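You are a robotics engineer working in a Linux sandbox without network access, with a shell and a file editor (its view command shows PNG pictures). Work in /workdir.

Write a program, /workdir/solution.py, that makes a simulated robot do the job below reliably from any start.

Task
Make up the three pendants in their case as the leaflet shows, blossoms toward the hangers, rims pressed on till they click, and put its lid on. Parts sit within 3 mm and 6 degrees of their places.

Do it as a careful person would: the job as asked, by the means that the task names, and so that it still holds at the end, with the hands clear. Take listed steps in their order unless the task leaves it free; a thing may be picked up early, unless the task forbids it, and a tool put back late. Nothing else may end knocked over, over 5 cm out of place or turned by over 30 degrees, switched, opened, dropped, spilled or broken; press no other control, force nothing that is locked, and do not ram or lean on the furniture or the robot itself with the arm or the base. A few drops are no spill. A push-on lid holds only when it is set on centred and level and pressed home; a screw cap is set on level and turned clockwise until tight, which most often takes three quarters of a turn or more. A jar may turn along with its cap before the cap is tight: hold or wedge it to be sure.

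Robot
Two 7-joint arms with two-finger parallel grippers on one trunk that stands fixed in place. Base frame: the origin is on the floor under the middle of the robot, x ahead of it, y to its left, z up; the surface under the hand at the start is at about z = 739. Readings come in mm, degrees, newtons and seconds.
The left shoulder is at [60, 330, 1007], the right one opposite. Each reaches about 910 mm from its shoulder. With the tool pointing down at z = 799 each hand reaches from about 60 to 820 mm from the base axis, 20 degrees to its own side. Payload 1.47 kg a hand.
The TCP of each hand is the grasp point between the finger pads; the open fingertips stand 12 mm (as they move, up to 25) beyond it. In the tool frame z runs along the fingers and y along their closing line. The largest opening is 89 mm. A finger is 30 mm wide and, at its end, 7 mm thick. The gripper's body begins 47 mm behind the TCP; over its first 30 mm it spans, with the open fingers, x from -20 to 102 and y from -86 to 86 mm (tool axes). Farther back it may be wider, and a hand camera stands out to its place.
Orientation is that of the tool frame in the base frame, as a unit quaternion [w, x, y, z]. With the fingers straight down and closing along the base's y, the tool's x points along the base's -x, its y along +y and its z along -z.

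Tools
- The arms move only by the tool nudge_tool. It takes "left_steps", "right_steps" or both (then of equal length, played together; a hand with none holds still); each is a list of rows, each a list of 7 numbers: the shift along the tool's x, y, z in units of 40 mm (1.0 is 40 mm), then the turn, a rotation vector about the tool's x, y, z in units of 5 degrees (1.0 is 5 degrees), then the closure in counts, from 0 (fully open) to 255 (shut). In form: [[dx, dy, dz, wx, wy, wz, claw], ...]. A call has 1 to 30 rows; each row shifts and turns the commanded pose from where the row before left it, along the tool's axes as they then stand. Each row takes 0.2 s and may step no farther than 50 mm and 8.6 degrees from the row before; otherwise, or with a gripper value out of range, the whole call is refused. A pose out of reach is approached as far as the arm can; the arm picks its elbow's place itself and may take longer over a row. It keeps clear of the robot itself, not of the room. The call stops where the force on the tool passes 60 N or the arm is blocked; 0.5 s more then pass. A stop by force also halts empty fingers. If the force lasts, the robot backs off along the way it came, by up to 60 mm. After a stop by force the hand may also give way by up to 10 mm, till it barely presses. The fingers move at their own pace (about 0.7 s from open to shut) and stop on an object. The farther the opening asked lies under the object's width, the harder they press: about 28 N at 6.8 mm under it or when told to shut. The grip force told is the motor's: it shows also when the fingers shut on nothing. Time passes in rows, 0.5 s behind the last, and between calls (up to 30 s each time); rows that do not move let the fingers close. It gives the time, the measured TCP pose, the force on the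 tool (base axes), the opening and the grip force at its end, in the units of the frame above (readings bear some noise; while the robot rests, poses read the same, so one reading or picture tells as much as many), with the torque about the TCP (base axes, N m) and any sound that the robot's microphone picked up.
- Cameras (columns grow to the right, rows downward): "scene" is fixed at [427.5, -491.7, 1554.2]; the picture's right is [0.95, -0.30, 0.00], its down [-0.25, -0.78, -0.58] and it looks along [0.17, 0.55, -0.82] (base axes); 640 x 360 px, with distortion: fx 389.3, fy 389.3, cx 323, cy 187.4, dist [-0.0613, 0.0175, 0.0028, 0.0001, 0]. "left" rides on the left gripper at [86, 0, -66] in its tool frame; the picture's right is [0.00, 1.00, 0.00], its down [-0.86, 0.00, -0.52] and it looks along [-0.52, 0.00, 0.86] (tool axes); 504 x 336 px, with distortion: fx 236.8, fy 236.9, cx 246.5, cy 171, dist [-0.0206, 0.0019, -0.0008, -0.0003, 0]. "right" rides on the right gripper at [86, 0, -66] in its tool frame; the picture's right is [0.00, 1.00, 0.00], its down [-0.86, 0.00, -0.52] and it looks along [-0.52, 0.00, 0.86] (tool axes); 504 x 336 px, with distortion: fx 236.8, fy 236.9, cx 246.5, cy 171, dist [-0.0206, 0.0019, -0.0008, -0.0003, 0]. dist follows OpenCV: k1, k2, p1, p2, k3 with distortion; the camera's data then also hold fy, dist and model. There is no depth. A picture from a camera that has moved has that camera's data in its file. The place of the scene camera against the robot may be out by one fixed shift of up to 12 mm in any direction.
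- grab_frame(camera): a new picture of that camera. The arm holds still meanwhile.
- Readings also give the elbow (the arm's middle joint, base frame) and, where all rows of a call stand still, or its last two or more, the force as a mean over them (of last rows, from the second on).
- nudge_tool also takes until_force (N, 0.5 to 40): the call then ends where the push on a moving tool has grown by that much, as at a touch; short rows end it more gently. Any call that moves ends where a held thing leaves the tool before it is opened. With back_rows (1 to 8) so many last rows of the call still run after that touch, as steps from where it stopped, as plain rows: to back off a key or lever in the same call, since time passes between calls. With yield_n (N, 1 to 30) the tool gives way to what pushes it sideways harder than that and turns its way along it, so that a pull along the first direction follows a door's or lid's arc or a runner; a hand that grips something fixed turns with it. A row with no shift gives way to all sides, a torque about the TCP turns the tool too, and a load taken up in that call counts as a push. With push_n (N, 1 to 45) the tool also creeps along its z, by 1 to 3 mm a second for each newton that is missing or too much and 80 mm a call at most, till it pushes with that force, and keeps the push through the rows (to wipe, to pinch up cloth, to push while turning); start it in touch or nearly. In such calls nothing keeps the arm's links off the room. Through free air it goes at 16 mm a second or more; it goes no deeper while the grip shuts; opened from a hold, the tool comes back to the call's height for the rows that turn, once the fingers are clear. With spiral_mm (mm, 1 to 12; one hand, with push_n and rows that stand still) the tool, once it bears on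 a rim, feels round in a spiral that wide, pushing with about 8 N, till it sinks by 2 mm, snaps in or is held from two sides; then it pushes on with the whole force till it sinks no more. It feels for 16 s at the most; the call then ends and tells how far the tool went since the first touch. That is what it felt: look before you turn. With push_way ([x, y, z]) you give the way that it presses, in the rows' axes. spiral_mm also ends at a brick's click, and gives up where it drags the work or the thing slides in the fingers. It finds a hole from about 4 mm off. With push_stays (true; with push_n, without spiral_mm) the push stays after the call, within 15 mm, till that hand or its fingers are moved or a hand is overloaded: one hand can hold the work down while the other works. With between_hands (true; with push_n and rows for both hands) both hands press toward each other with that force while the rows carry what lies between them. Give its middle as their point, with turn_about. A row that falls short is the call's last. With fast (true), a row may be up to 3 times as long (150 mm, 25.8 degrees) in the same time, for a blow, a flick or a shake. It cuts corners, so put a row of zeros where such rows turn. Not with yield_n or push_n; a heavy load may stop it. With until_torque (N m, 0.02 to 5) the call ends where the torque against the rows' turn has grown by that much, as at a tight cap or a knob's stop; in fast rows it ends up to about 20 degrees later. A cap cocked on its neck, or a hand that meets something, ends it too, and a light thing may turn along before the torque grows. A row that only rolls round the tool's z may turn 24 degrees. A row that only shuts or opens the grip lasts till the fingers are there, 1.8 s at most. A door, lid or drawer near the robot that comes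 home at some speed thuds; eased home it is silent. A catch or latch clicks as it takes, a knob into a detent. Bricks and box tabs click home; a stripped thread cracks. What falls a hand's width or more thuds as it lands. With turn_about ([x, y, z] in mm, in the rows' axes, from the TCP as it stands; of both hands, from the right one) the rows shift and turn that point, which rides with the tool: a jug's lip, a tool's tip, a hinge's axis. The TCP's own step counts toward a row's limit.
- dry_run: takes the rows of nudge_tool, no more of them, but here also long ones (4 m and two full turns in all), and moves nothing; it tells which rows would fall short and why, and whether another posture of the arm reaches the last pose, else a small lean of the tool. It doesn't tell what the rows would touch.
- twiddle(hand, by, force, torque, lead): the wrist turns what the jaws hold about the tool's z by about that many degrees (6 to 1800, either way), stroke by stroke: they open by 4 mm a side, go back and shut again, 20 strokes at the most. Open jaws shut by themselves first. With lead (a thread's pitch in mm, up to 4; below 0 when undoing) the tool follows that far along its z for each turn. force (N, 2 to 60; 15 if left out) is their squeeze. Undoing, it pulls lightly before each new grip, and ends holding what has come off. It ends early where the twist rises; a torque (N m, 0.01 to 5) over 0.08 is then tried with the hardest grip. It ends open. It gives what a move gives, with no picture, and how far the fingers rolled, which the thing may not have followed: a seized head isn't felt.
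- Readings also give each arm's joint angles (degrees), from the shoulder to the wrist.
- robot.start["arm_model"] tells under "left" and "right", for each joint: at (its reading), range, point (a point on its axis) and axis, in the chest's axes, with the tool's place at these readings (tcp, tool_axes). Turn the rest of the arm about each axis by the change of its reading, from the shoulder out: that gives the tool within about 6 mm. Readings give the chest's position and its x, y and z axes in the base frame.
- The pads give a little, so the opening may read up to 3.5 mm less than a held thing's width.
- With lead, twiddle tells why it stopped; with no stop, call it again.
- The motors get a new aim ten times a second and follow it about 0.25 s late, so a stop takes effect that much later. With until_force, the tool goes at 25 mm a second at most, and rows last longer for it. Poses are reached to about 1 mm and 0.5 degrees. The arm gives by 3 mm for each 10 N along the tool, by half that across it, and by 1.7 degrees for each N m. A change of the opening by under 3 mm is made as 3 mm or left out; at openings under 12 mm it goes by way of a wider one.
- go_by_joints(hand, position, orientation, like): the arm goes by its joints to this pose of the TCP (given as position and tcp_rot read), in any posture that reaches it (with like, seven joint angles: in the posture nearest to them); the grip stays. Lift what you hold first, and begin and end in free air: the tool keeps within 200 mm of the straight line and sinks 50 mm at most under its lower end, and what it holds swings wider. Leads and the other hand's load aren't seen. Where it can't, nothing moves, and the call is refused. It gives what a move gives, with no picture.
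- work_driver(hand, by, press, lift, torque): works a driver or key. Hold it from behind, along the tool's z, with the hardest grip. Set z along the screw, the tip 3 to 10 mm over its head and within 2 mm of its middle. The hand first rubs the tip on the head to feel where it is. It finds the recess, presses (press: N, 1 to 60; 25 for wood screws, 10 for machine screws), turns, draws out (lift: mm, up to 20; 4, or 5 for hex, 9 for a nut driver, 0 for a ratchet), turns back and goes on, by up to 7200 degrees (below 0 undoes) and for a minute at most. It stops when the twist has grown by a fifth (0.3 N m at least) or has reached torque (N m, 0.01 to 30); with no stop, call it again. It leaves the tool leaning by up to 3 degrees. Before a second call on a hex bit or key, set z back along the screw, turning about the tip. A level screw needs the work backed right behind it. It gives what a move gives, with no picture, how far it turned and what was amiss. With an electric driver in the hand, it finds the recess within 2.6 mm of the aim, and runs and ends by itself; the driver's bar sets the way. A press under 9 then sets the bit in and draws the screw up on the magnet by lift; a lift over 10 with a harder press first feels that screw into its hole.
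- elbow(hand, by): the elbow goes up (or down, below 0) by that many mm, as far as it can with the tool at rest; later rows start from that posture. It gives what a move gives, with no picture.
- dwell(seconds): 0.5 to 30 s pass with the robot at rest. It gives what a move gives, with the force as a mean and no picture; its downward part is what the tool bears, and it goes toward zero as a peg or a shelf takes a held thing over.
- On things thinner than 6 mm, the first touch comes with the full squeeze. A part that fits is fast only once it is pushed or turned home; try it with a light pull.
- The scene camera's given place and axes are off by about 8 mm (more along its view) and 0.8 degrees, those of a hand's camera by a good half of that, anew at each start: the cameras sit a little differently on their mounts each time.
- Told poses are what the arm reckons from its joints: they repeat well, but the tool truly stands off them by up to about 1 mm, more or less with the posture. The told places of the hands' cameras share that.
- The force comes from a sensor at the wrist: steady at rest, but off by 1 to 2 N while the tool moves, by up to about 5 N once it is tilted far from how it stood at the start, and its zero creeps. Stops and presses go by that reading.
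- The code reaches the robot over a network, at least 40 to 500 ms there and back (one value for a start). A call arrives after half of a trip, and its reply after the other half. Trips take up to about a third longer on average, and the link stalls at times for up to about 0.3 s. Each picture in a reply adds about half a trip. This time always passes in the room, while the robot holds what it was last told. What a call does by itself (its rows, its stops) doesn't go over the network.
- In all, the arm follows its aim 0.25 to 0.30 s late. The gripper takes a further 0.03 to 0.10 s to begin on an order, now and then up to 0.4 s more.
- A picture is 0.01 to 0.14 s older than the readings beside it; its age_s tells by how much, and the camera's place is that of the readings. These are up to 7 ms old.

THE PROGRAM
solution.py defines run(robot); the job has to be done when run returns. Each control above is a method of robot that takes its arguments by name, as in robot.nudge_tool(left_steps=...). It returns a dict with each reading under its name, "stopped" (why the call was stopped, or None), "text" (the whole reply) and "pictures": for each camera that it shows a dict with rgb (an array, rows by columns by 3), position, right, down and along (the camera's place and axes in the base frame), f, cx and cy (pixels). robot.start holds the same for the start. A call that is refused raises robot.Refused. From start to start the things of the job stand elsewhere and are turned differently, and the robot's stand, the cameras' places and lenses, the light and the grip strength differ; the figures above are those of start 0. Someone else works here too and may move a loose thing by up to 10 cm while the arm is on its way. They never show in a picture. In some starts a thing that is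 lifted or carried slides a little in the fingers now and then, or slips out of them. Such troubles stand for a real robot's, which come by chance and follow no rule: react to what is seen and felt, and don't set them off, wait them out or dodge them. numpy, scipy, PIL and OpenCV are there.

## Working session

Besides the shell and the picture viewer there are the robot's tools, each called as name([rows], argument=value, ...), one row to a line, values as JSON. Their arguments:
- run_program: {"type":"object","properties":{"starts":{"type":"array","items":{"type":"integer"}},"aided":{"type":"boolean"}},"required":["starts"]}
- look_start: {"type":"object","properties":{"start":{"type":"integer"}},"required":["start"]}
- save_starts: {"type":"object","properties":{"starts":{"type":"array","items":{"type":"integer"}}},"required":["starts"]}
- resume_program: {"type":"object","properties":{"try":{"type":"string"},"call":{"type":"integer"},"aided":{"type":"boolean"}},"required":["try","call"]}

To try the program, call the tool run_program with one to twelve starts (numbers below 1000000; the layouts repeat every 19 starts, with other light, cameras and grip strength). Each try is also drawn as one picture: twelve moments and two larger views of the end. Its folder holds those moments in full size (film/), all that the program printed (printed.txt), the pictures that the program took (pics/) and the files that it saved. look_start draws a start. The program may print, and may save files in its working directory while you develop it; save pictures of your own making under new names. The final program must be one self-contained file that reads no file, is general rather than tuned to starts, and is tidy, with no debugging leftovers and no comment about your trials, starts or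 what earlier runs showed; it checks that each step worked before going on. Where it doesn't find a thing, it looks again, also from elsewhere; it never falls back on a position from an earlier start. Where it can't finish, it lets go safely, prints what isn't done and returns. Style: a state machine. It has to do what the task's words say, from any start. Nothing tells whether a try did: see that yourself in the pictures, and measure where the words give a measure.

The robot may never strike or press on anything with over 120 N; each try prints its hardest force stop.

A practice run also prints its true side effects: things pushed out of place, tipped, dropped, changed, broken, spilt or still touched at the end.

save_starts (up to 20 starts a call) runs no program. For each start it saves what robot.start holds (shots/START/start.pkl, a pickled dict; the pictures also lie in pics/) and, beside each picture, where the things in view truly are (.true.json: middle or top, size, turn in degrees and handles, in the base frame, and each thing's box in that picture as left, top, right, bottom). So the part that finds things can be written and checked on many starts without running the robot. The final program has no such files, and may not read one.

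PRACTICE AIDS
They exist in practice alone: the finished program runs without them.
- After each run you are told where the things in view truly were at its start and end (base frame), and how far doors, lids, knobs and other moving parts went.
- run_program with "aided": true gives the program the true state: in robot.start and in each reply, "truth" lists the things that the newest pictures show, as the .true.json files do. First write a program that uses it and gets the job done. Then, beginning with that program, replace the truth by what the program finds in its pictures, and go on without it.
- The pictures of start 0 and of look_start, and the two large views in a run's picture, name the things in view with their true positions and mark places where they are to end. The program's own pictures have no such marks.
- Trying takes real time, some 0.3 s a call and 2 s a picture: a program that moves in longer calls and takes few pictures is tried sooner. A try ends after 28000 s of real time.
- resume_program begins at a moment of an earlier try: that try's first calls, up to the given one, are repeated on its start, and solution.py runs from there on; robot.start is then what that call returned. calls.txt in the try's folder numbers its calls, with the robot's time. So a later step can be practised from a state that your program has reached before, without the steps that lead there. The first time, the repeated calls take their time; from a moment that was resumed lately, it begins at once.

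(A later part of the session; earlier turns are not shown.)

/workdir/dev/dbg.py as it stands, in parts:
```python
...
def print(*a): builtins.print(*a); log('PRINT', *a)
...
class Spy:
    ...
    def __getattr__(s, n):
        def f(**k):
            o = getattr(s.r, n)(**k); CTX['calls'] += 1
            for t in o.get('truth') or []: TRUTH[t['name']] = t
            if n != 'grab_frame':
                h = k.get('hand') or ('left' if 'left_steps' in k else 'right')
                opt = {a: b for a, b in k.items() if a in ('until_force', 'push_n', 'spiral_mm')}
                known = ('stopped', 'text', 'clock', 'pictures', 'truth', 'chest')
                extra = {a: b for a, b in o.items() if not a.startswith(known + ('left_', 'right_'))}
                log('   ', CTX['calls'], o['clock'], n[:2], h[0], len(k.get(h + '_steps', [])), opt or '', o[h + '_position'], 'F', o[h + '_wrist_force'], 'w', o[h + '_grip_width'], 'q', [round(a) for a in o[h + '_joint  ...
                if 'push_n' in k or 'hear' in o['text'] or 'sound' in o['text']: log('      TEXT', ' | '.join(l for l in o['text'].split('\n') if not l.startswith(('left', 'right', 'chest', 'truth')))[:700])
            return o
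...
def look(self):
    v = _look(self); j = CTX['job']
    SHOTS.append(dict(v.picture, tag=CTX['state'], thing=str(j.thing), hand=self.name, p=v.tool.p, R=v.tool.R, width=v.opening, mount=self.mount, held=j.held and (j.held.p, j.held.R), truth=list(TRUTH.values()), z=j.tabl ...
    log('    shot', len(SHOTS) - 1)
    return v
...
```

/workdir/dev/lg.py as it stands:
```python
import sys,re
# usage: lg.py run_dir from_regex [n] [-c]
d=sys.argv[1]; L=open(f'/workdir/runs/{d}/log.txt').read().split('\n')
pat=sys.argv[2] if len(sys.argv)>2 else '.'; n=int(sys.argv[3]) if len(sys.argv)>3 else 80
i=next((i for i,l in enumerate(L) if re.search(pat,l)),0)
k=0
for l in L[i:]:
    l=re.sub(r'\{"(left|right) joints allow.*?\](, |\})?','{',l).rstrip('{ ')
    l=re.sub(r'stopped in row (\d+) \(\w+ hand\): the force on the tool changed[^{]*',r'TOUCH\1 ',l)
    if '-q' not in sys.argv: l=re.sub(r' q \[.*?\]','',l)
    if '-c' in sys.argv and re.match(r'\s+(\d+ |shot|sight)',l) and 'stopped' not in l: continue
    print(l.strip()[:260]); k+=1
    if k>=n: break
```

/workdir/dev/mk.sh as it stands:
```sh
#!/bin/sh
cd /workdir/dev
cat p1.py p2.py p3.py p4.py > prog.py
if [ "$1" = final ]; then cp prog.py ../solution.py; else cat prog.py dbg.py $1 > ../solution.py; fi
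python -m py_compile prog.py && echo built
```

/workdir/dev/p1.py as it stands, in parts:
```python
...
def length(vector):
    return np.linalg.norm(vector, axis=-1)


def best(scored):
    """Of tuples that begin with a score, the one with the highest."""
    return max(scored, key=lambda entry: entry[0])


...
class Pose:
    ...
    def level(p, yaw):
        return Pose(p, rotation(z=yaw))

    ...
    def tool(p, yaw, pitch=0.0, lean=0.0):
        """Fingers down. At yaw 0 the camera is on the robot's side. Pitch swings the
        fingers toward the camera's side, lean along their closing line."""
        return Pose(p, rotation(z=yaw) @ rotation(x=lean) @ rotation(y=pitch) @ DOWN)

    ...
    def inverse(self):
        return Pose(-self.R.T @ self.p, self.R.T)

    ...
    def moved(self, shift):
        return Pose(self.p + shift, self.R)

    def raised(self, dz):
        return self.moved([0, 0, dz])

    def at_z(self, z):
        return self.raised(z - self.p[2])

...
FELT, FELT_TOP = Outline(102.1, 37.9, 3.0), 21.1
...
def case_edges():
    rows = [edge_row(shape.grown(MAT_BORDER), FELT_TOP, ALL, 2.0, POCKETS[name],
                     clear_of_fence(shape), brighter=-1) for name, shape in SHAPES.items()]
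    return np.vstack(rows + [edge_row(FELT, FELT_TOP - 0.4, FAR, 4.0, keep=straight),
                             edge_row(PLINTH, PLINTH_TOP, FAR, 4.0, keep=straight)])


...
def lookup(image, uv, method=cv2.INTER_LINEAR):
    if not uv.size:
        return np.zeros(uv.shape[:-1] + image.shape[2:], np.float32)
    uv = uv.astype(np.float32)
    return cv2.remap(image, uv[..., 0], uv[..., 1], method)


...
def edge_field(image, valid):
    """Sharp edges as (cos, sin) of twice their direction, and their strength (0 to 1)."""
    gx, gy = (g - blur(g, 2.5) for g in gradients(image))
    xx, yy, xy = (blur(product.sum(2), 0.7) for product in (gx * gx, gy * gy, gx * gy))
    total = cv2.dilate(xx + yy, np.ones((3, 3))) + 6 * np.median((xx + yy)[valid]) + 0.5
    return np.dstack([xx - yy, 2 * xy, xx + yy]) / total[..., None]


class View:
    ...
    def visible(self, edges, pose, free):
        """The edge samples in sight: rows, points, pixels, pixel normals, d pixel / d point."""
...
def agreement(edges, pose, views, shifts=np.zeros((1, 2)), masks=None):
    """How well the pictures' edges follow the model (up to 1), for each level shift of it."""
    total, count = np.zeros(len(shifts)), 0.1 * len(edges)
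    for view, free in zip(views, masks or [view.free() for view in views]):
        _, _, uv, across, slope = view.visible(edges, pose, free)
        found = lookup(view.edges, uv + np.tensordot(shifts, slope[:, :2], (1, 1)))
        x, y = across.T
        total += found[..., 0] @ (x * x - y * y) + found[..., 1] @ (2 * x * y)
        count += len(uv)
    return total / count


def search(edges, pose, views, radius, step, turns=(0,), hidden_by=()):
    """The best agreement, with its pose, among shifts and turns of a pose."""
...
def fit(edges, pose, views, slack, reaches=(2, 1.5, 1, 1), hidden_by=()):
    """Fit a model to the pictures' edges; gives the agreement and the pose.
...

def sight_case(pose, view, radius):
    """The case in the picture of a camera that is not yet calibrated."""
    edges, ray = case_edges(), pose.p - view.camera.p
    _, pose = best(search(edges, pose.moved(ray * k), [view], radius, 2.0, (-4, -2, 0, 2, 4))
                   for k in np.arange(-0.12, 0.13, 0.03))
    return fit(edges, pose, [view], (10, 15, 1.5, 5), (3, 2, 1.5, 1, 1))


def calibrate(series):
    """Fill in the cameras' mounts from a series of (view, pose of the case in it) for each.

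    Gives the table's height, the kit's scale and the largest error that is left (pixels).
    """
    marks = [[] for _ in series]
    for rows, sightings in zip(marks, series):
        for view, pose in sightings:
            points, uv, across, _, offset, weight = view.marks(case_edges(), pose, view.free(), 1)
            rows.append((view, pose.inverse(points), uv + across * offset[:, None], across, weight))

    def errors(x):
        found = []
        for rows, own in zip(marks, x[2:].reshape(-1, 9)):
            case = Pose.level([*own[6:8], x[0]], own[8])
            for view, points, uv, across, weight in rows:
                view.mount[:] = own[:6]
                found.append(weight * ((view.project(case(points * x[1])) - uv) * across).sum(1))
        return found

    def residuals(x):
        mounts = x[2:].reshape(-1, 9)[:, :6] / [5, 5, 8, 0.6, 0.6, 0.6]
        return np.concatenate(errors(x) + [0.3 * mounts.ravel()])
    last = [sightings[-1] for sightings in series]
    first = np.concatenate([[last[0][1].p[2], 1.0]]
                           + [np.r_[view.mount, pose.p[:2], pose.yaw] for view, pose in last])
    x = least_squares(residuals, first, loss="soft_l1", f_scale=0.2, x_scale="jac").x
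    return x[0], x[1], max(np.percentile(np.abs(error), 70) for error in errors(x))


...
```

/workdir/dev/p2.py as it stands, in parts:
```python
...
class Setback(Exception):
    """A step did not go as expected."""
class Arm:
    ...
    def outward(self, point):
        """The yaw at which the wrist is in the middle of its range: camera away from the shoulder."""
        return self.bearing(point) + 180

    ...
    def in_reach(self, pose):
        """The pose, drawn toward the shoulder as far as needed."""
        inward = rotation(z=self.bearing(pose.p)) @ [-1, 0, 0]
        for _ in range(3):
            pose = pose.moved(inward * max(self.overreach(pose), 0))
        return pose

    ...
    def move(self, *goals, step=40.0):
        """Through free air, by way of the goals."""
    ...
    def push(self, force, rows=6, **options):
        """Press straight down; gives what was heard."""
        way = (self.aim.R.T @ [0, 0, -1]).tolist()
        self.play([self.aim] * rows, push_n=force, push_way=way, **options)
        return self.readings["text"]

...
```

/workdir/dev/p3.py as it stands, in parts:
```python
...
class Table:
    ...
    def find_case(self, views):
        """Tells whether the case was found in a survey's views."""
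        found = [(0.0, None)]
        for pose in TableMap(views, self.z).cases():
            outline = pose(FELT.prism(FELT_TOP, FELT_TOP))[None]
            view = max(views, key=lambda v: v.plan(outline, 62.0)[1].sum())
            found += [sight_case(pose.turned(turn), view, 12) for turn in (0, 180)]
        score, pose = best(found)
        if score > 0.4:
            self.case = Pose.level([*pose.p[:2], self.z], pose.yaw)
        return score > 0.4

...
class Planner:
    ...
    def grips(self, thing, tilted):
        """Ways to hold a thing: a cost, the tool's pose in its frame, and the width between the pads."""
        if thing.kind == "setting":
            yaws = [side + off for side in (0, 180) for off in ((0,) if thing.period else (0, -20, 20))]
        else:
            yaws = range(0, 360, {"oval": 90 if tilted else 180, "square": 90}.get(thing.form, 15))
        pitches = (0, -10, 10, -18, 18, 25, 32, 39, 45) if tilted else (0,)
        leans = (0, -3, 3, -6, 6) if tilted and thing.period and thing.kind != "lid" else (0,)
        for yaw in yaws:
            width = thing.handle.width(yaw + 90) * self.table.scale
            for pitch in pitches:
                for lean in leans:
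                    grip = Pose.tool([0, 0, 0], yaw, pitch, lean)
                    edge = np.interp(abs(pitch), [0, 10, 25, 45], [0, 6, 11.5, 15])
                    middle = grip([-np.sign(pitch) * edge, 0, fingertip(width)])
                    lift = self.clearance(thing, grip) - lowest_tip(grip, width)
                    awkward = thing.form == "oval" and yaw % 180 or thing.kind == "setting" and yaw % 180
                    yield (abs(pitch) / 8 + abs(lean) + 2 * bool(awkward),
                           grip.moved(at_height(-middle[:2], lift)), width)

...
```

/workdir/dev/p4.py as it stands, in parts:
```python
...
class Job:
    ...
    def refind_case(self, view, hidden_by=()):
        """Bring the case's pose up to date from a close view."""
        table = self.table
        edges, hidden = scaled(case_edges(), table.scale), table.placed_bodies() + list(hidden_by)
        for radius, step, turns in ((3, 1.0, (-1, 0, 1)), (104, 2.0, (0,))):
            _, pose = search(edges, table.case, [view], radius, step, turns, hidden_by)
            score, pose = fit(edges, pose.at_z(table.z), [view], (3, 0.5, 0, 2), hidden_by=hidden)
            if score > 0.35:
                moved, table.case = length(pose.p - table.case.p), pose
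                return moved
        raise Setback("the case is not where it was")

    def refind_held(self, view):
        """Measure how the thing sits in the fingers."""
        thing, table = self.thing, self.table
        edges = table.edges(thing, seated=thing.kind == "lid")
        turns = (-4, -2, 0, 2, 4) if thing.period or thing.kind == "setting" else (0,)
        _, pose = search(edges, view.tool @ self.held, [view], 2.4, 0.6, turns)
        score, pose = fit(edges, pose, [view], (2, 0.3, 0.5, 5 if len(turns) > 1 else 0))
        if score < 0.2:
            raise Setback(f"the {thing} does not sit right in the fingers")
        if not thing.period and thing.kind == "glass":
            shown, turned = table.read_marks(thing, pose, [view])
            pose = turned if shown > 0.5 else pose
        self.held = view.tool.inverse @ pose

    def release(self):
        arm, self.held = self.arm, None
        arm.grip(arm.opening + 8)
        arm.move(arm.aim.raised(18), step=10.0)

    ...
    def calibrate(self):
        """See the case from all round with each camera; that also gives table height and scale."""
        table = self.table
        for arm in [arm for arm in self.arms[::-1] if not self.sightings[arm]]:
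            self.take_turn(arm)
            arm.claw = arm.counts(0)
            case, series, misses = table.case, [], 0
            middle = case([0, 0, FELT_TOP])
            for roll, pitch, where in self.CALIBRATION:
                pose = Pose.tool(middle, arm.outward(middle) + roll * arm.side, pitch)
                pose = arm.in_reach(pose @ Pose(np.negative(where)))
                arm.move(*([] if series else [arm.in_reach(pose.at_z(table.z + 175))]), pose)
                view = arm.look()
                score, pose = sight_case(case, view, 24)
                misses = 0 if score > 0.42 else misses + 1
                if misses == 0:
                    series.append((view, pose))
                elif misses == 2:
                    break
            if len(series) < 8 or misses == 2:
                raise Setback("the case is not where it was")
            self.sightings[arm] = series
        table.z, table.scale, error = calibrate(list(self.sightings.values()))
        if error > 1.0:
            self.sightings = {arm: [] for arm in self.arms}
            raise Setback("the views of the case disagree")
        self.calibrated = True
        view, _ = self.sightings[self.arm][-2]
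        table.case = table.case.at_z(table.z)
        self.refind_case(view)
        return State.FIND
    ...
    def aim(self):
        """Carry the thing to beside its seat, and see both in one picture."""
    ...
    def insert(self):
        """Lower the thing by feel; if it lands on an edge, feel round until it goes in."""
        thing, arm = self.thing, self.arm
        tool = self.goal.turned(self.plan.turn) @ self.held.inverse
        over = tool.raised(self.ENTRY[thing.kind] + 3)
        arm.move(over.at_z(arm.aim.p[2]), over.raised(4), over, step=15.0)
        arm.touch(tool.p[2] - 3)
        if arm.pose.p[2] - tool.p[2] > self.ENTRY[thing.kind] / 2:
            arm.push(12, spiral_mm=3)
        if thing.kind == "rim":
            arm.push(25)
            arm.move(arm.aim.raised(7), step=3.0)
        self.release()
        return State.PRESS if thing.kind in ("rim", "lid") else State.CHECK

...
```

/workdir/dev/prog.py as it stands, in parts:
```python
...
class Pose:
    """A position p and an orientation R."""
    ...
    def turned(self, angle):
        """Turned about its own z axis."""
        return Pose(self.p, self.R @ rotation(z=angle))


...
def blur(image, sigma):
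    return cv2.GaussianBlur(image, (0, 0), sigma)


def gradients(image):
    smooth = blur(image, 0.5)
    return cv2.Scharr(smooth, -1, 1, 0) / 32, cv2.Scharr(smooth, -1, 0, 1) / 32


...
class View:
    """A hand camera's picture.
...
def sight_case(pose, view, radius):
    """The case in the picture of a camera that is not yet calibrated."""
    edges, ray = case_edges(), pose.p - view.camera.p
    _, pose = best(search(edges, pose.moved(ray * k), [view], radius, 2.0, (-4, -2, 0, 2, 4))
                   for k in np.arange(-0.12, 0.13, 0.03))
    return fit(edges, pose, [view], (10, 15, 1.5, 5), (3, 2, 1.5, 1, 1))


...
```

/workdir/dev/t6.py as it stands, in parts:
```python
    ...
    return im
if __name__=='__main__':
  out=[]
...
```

View /workdir/view/b.png

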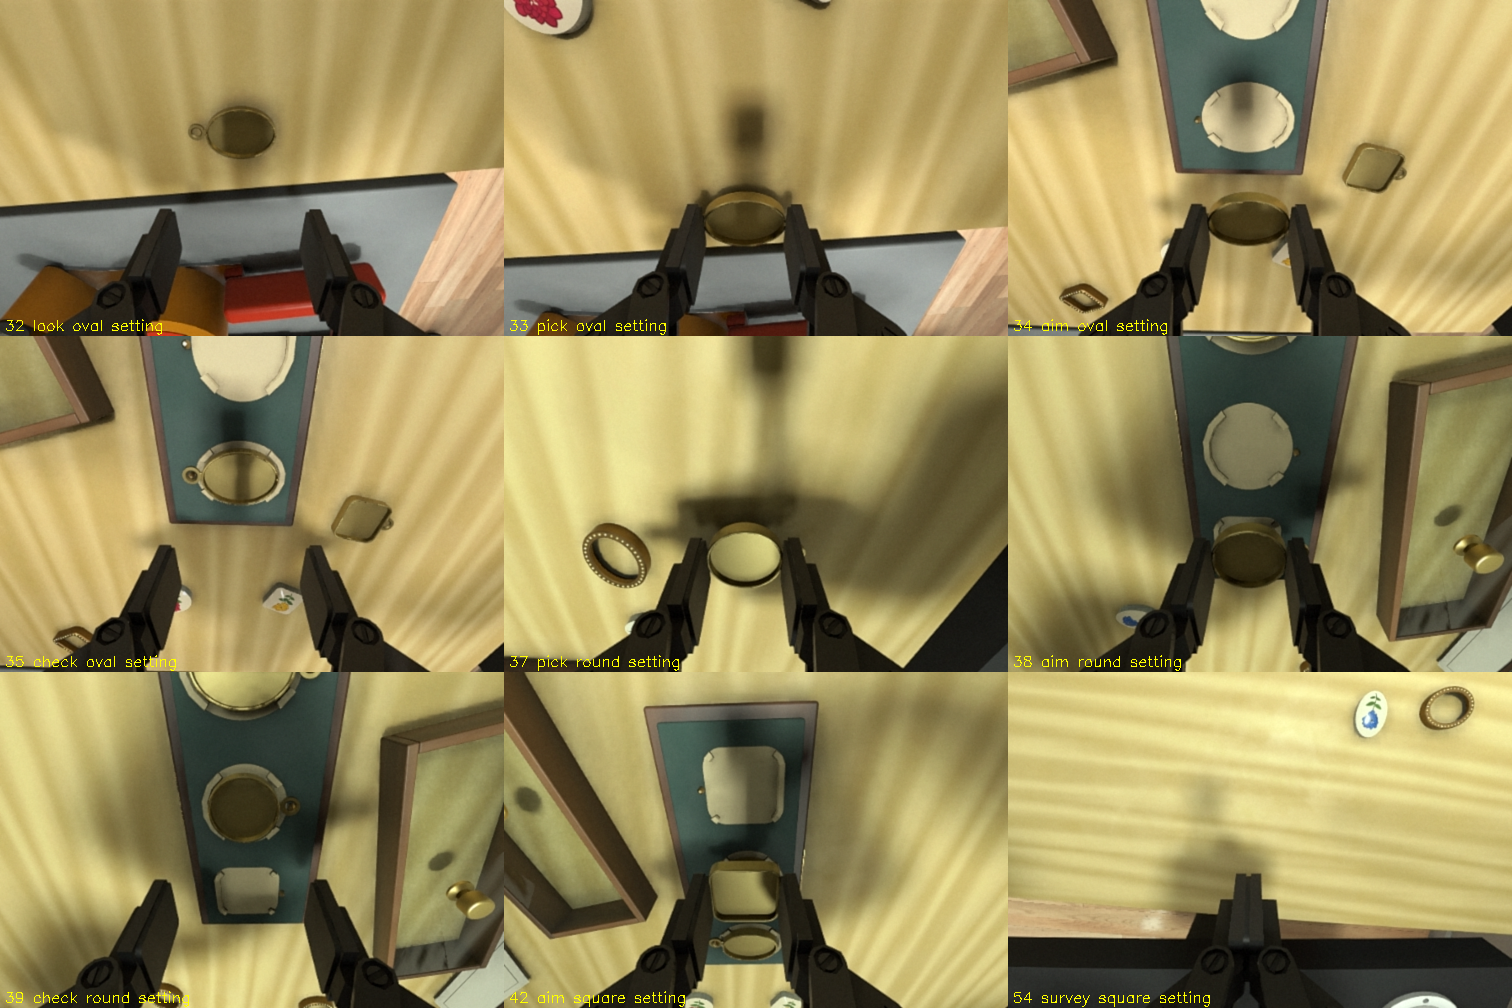

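View /workdir/view/a.png

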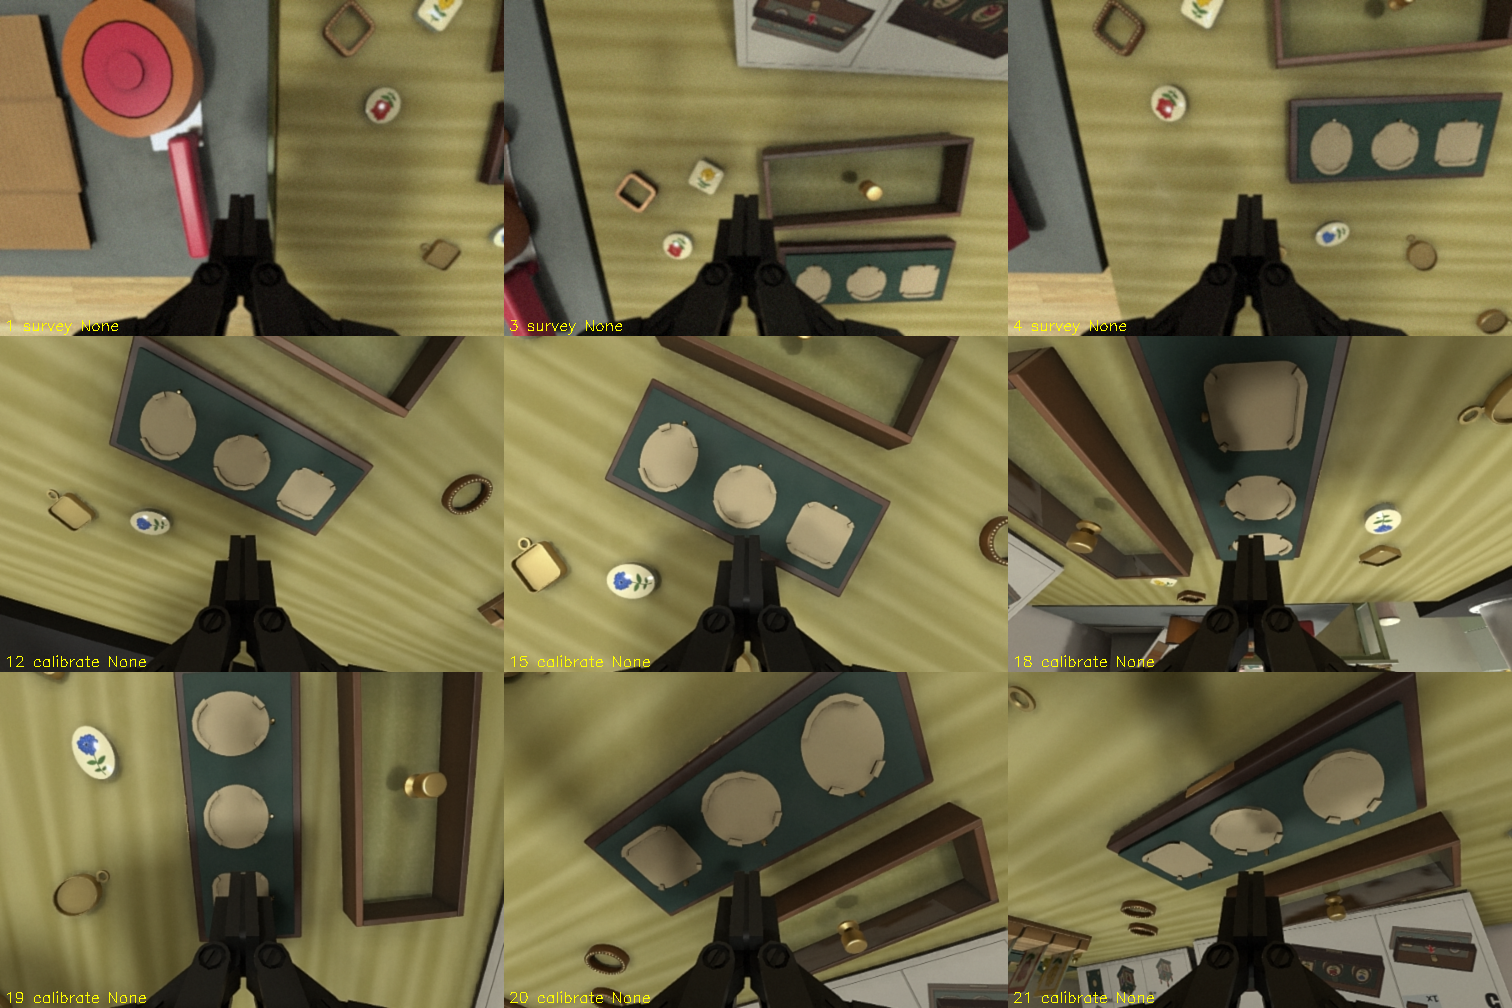

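```bash
cd /workdir/dev; sed -n '99,104p' ../runs/007_start4/calls.txt | cut -c1-400; python lg.py 007_start4 '^    176 ' 14; cat > t9.py <<'E'
import pickle,prog
from prog import *
def load(d): return pickle.load(open(f'../runs/{d}/shots.pkl','rb'))
def mk(s,m=None): return View(s,Pose(s['p'],s['R']),s['width'],s['mount'] if m is None else m)
if __name__=='__main__':
  for fl in (6,3,1.5,0.5):
    def edge_field(image, valid):
        gx, gy = (g - blur(g, 2.5) for g in gradients(image))
        xx, yy, xy = (blur(product.sum(2), 0.7) for product in (gx * gx, gy * gy, gx * gy))
        total = cv2.dilate(xx + yy, np.ones((3, 3))) + fl * np.median((xx + yy)[valid]) + 0.3
        return np.dstack([xx - yy, 2 * xy, xx + yy]) / total[..., None]
    prog.edge_field=edge_field
    for d,ids in (('007_start3',(12,17,22,23,27)),('007_start4',(16,23,27))):
        S=load(d); o=[]
        for i in ids:
            s=S[i]; v=mk(s,np.zeros(6)); c=Pose(*s['case'])
            a=sight_case(c,v,24); b=max(sight_case(c@Pose([x,0,0]),v,24)[0] for x in (-67,67)); f=sight_case(c.turned(180),v,24)[0]
            o.append('%.2f/%.2f/%.2f'%(a[0],b,f))
        print(fl,d,*o, np.round(a[1].p,1))
E
python t9.py
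```

```text
99 172.9 s nudge_tool
100 174.9 s nudge_tool
101 192.2 s nudge_tool
102 193.9 s nudge_tool
103 195.5 s nudge_tool
104 196.8 s nudge_tool
== survey None
1 3.7 go r 0  [329.9, -470.4, 979.0] F [0.1, -0.1, 0.2] w 88.9
2 7.3 go l 0  [330.4, 469.7, 978.9] F [0.2, -0.2, -0.1] w 88.9
3 9.4 nu l 7  [369.8, 340.2, 914.6] F [-0.1, -0.1, 0.0] w 0.0
shot 0
5 11.8 nu l 7  [539.4, 340.3, 914.1] F [-0.2, -0.1, 0.0] w 0.0
shot 1
7 14.3 nu l 7  [709.8, 341.1, 914.4] F [0.2, 0.0, -0.4] w 0.0
shot 2
9 16.8 nu l 8  [709.6, 110.2, 914.9] F [-0.1, -0.2, -0.3] w 0.0
shot 3
11 19.3 nu l 7  [539.7, 110.7, 914.3] F [0.0, -0.1, 0.0] w 0.0
shot 4
13 21.6 nu l 7  [370.2, 110.9, 914.0] F [0.1, -0.1, -0.2] w 0.0
6 007_start3 0.62/0.27/0.42 0.64/0.47/0.53 0.42/0.23/0.30 0.43/0.30/0.30 0.42/0.29/0.33 [565.6 -35.9 735.7]
6 007_start4 0.46/0.27/0.44 0.61/0.33/0.48 0.62/0.44/0.51 [590.4 -44.8 728. ]
3 007_start3 0.64/0.28/0.43 0.67/0.49/0.56 0.47/0.25/0.34 0.47/0.32/0.32 0.47/0.33/0.39 [565.6 -35.9 735.7]
3 007_start4 0.61/0.28/0.40 0.62/0.33/0.46 0.65/0.46/0.54 [590.4 -44.8 728. ]
1.5 007_start3 0.64/0.28/0.44 0.68/0.50/0.58 0.50/0.27/0.37 0.49/0.34/0.33 0.51/0.37/0.42 [565.6 -35.9 735.7]
1.5 007_start4 0.62/0.28/0.41 0.63/0.34/0.47 0.67/0.48/0.56 [590.4 -44.8 728. ]
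0.5 007_start3 0.65/0.28/0.44 0.70/0.51/0.59 0.53/0.27/0.40 0.51/0.35/0.35 0.55/0.40/0.46 [565.6 -35.9 735.7]
0.5 007_start4 0.63/0.28/0.42 0.64/0.30/0.48 0.69/0.50/0.58 [590.4 -44.8 728. ]
```

```bash
cd /workdir/dev; python - <<'E'
s=open('p1.py').read()
s=s.replace("+ 6 * np.median((xx + yy)[valid]) + 0.5","+ 2 * np.median((xx + yy)[valid]) + 0.3")
s=s.replace('''        _, _, uv, across, slope = view.visible(edges, pose, free)
        found = lookup(view.edges, uv + np.tensordot(shifts, slope[:, :2], (1, 1)))
''','''        _, points, uv, across, slope = view.visible(edges, pose, free)
        camera = view.camera
        farther = 1 + np.outer(shifts @ camera.R[:2, 2], 1 / camera.inverse(points)[:, 2])
        moves = np.tensordot(shifts, slope[:, :2], (1, 1)) / np.maximum(farther, 0.2)[..., None]
        found = lookup(view.edges, uv + moves)
''')
a=s.index('def sight_case'); b=s.index('def calibrate(')
s=s[:a]+'''def sight_case(pose, view, radius):
    """The case in the picture of a camera that is not yet calibrated."""
    edges, ray = case_edges(), pose.p - view.camera.p
    found = [search(edges[::2], pose.moved(ray * k), [view], radius, 2.0, (-3, 0, 3))
             for k in np.arange(-0.12, 0.13, 0.03)]
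    return best(fit(edges, pose, [view], (10, 15, 1.5, 5), (4, 3, 2, 1.5, 1, 1))
                for _, pose in sorted(found, key=lambda entry: entry[0])[-3:])


'''+s[b:]
open('p1.py','w').write(s)

s=open('p3.py').read()
s=s.replace('''            yaws = [side + off for side in (0, 180) for off in ((0,) if thing.period else (0, -20, 20))]
        else:
            yaws = range(0, 360, {"oval": 90 if tilted else 180, "square": 90}.get(thing.form, 15))
''','''            yaws = [side + off for side in (90, 270) for off in ((0,) if thing.period else (0, -20, 20))]
        else:
            yaws = range(90, 450, {"oval": 90 if tilted else 180, "square": 90}.get(thing.form, 15))
''')
s=s.replace('''thing.form == "oval" and yaw % 180 or thing.kind == "setting" and yaw % 180''','''yaw % 180 != 90 and (thing.form == "oval" or thing.kind == "setting")''')
s=s.replace("2 * bool(awkward)","2 * awkward")
s=s.replace('''        if score > 0.4:
            self.case = Pose.level([*pose.p[:2], self.z], pose.yaw)
        return score > 0.4''','''        if score > 0.35:
            self.case = Pose.level([*pose.p[:2], self.z], pose.yaw)
        return score > 0.35''')
open('p3.py','w').write(s)

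s=open('p4.py').read()
a=s.index('            case, series, misses'); b=s.index('        table.z, table.scale, error')
s=s[:a]+'''            series, middle = [], table.case([0, 0, FELT_TOP])
            for roll, pitch, where in self.CALIBRATION:
                pose = Pose.tool(middle, arm.outward(middle) + roll * arm.side, pitch)
                pose = arm.in_reach(pose @ Pose(np.negative(where)))
                arm.move(*([] if series else [arm.in_reach(pose.at_z(table.z + 175))]), pose)
                view = arm.look()
                score, pose = sight_case(table.case, view, 100)
                if score < 0.3 or length((pose.p - table.case.p)[:2]) > 28:
                    raise Setback("the case is not where it was")
                series.append((view, pose))
            self.sightings[arm] = series
'''+s[b:]
a=s.index('        for radius, step, turns in'); b=s.index('    def refind_held')
s=s[:a]+'''        found = []
        for radius, step, turns in ((4, 1.0, (-2, -1, 0, 1, 2)), (104, 1.6, (0,))):
            _, pose = search(edges, table.case.at_z(table.z), [view], radius, step, turns, hidden_by)
            score, pose = fit(edges, pose, [view], (3, 0.5, 0, 2), hidden_by=hidden)
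            found.append((score - 0.05 * len(found), pose))
        score, pose = best(found)
        if score < 0.3:
            raise Setback("the case is not where it was")
        moved, table.case = length(pose.p - table.case.p), pose
        return moved

'''+s[b:]
s=s.replace('''        if arm.pose.p[2] - tool.p[2] > self.ENTRY[thing.kind] / 2:
            arm.push(12, spiral_mm=3)
        if thing.kind == "rim":
            arm.push(25)
            arm.move(arm.aim.raised(7), step=3.0)
''','''        if arm.pose.p[2] - tool.p[2] > self.ENTRY[thing.kind] / 2:
            arm.push(20 if thing.kind == "rim" else 10, spiral_mm=2.5)
''')
s=s.replace("arm.move(arm.aim.raised(18), step=10.0)","arm.move(arm.aim.raised(24), step=13.0)")
open('p4.py','w').write(s)
s=open('dbg.py').read()
s=s.replace("if not a.startswith(known + ('left_', 'right_'))","if not a.startswith(known + ('left', 'right'))")
s=s.replace("'w', o[h + '_grip_width']","('T', o[h + '_torque']) if opt else '', 'w', o[h + '_grip_width']")
open('dbg.py','w').write(s)
E
./mk.sh; python t8.py; python - <<'E'
from t9 import *
import time
for d,ids in (('007_start3',range(12,29)),('007_start4',range(12,32))):
    S=load(d); o=[]; t=time.time()
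    for i in ids:
        s=S[i]; v=mk(s,np.zeros(6)); c=Pose(*s['case']).moved([30,-55,0])
        a=sight_case(c,v,100); o.append('%.2f %s %.1f'%(a[0],np.round(a[1].p).astype(int),a[1].yaw))
    print(o,time.time()-t)
E
```

```text
built
0 os L1 | rs L3 | ss L1 | og R1 | rg L1 | sg L0 | or R1 | rr R0 | sr L1 | l L2 t10 0.2
1 os L6 | rs R1 | ss L99 t3 F r-89 | og L1 | rg L2 | sg R1 | or R0 | rr R0 | sr L1 | l R2 t18 0.3
2 os R2 | rs R0 | ss R99 t18 F r-17 | og R1 | rg L1 | sg R99 t18 F r-35 | or R0 | rr R0 | sr R0 | l R0 0.4
3 os R0 | rs L1 | ss R0 | og R1 | rg L1 | sg L1 | or R0 | rr R0 | sr L1 | l R1 t10 0.2
4 os L0 | rs R5 | ss R2 | og L3 | rg L1 | sg L1 | or R1 | rr R0 | sr L99 t18 F r33 | l R2 t10 0.3
5 os L99 t39 F r-61 | rs R0 | ss L1 | og L1 | rg R1 | sg L1 | or R99 F r-57 | rr L0 | sr L1 | l R4 t25 0.4
6 os L1 | rs L1 | ss L3 | og R1 | rg L2 | sg L1 | or R1 | rr R0 | sr L1 | l R1 t10 0.2
7 os R1 | rs R4 | ss L1 | og R20 F r70 | rg L0 | sg L1 | or R1 | rr R99 t18 F r1 | sr L0 | l L2 t18 0.4
8 os L2 | rs R99 t10 F r-21 | ss L99 t25 F r-72 | og R1 | rg R3 | sg L99 F r1 | or L1 | rr R0 | sr R0 | l R4 t32 0.4
9 os L4 | rs R3 | ss R99 F r-71 | og R4 | rg R0 | sg L1 | or R1 | rr R0 | sr L1 | l L3 t25 0.3
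10 os L99 t18 F r-19 | rs L2 | ss R1 | og R4 | rg L1 | sg L1 | or R3 | rr R0 | sr L0 | l L5 t32 0.3
11 os L3 | rs L1 | ss L3 | og R1 | rg L1 | sg L1 | or R1 | rr R3 | sr L1 | l R3 t18 0.2
12 os L1 | rs R3 | ss L1 | og L1 | rg R3 | sg L1 | or R0 | rr R0 | sr L1 | l L3 t18 0.2
13 os L1 | rs L1 | ss L4 | og R2 | rg L1 | sg L1 | or R5 | rr R0 | sr R0 | l R3 t18 0.2
14 os L1 | rs L1 | ss L3 | og R4 | rg L99 t32 F r7 | sg L1 | or R1 | rr R0 | sr L1 | l L3 t25 0.4
15 os L1 | rs L1 | ss L2 | og R0 | rg L0 | sg R0 | or R1 | rr R0 | sr R0 | l L2 t18 0.2
16 os L0 | rs R2 | ss L1 | og R1 | rg R0 | sg R2 | or R1 | rr R0 | sr L0 | l R3 t18 0.2
17 os L1 | rs L1 | ss R0 | og R4 | rg L1 | sg L3 | or R0 | rr R0 | sr L1 | l R1 t10 0.2
18 os L0 | rs L1 | ss L99 t32 F r-55 | og R99 F r42 | rg L1 | sg L1 | or L3 | rr L0 | sr L1 | l L3 t18 0.4
['0.64 [566 -34 739] -87.0', '0.67 [568 -35 740] -87.0', '0.60 [566 -34 740] -87.0', '0.71 [570 -33 739] -86.9', '0.62 [568 -32 740] -87.0', '0.43 [575 -96 740] -87.1', '0.66 [572 -29 741] -87.3', '0.68 [568 -35 739] -86.9', '0.65 [571 -37 740] -87.1', '0.69 [573 -39 741] -87.4', '0.49 [569 -31 734] -87.8', '0.37 [ 552 -105  719] -86.5', '0.50 [570 -30 736] -87.8', '0.57 [574 -34 735] -88.0', '0.53 [566 -33 736] -87.7', '0.50 [566 -36 736] -87.7', '0.49 [565 -41 736] -87.7'] 17.967307090759277
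['0.63 [592 -37 733] -93.1', '0.66 [593 -37 734] -93.2', '0.62 [592 -36 734] -93.1', '0.70 [594 -35 733] -93.2', '0.62 [595 -34 734] -93.1', '0.45 [595 -83 734] -93.1', '0.65 [598 -33 735] -93.2', '0.69 [593 -38 733] -93.2', '0.64 [596 -40 734] -93.2', '0.73 [598 -41 735] -93.3', '0.64 [593 -30 727] -93.9', '0.63 [591 -30 728] -93.9', '0.67 [593 -29 728] -93.9', '0.72 [597 -33 726] -93.7', '0.64 [587 -37 728] -93.9', '0.67 [590 -45 728] -93.9', '0.63 [590 -49 731] -94.0', '0.74 [601 -35 726] -93.8', '0.65 [604 -39 728] -93.9', '0.72 [608 -37 731] -93.8'] 18.69005846977234
```

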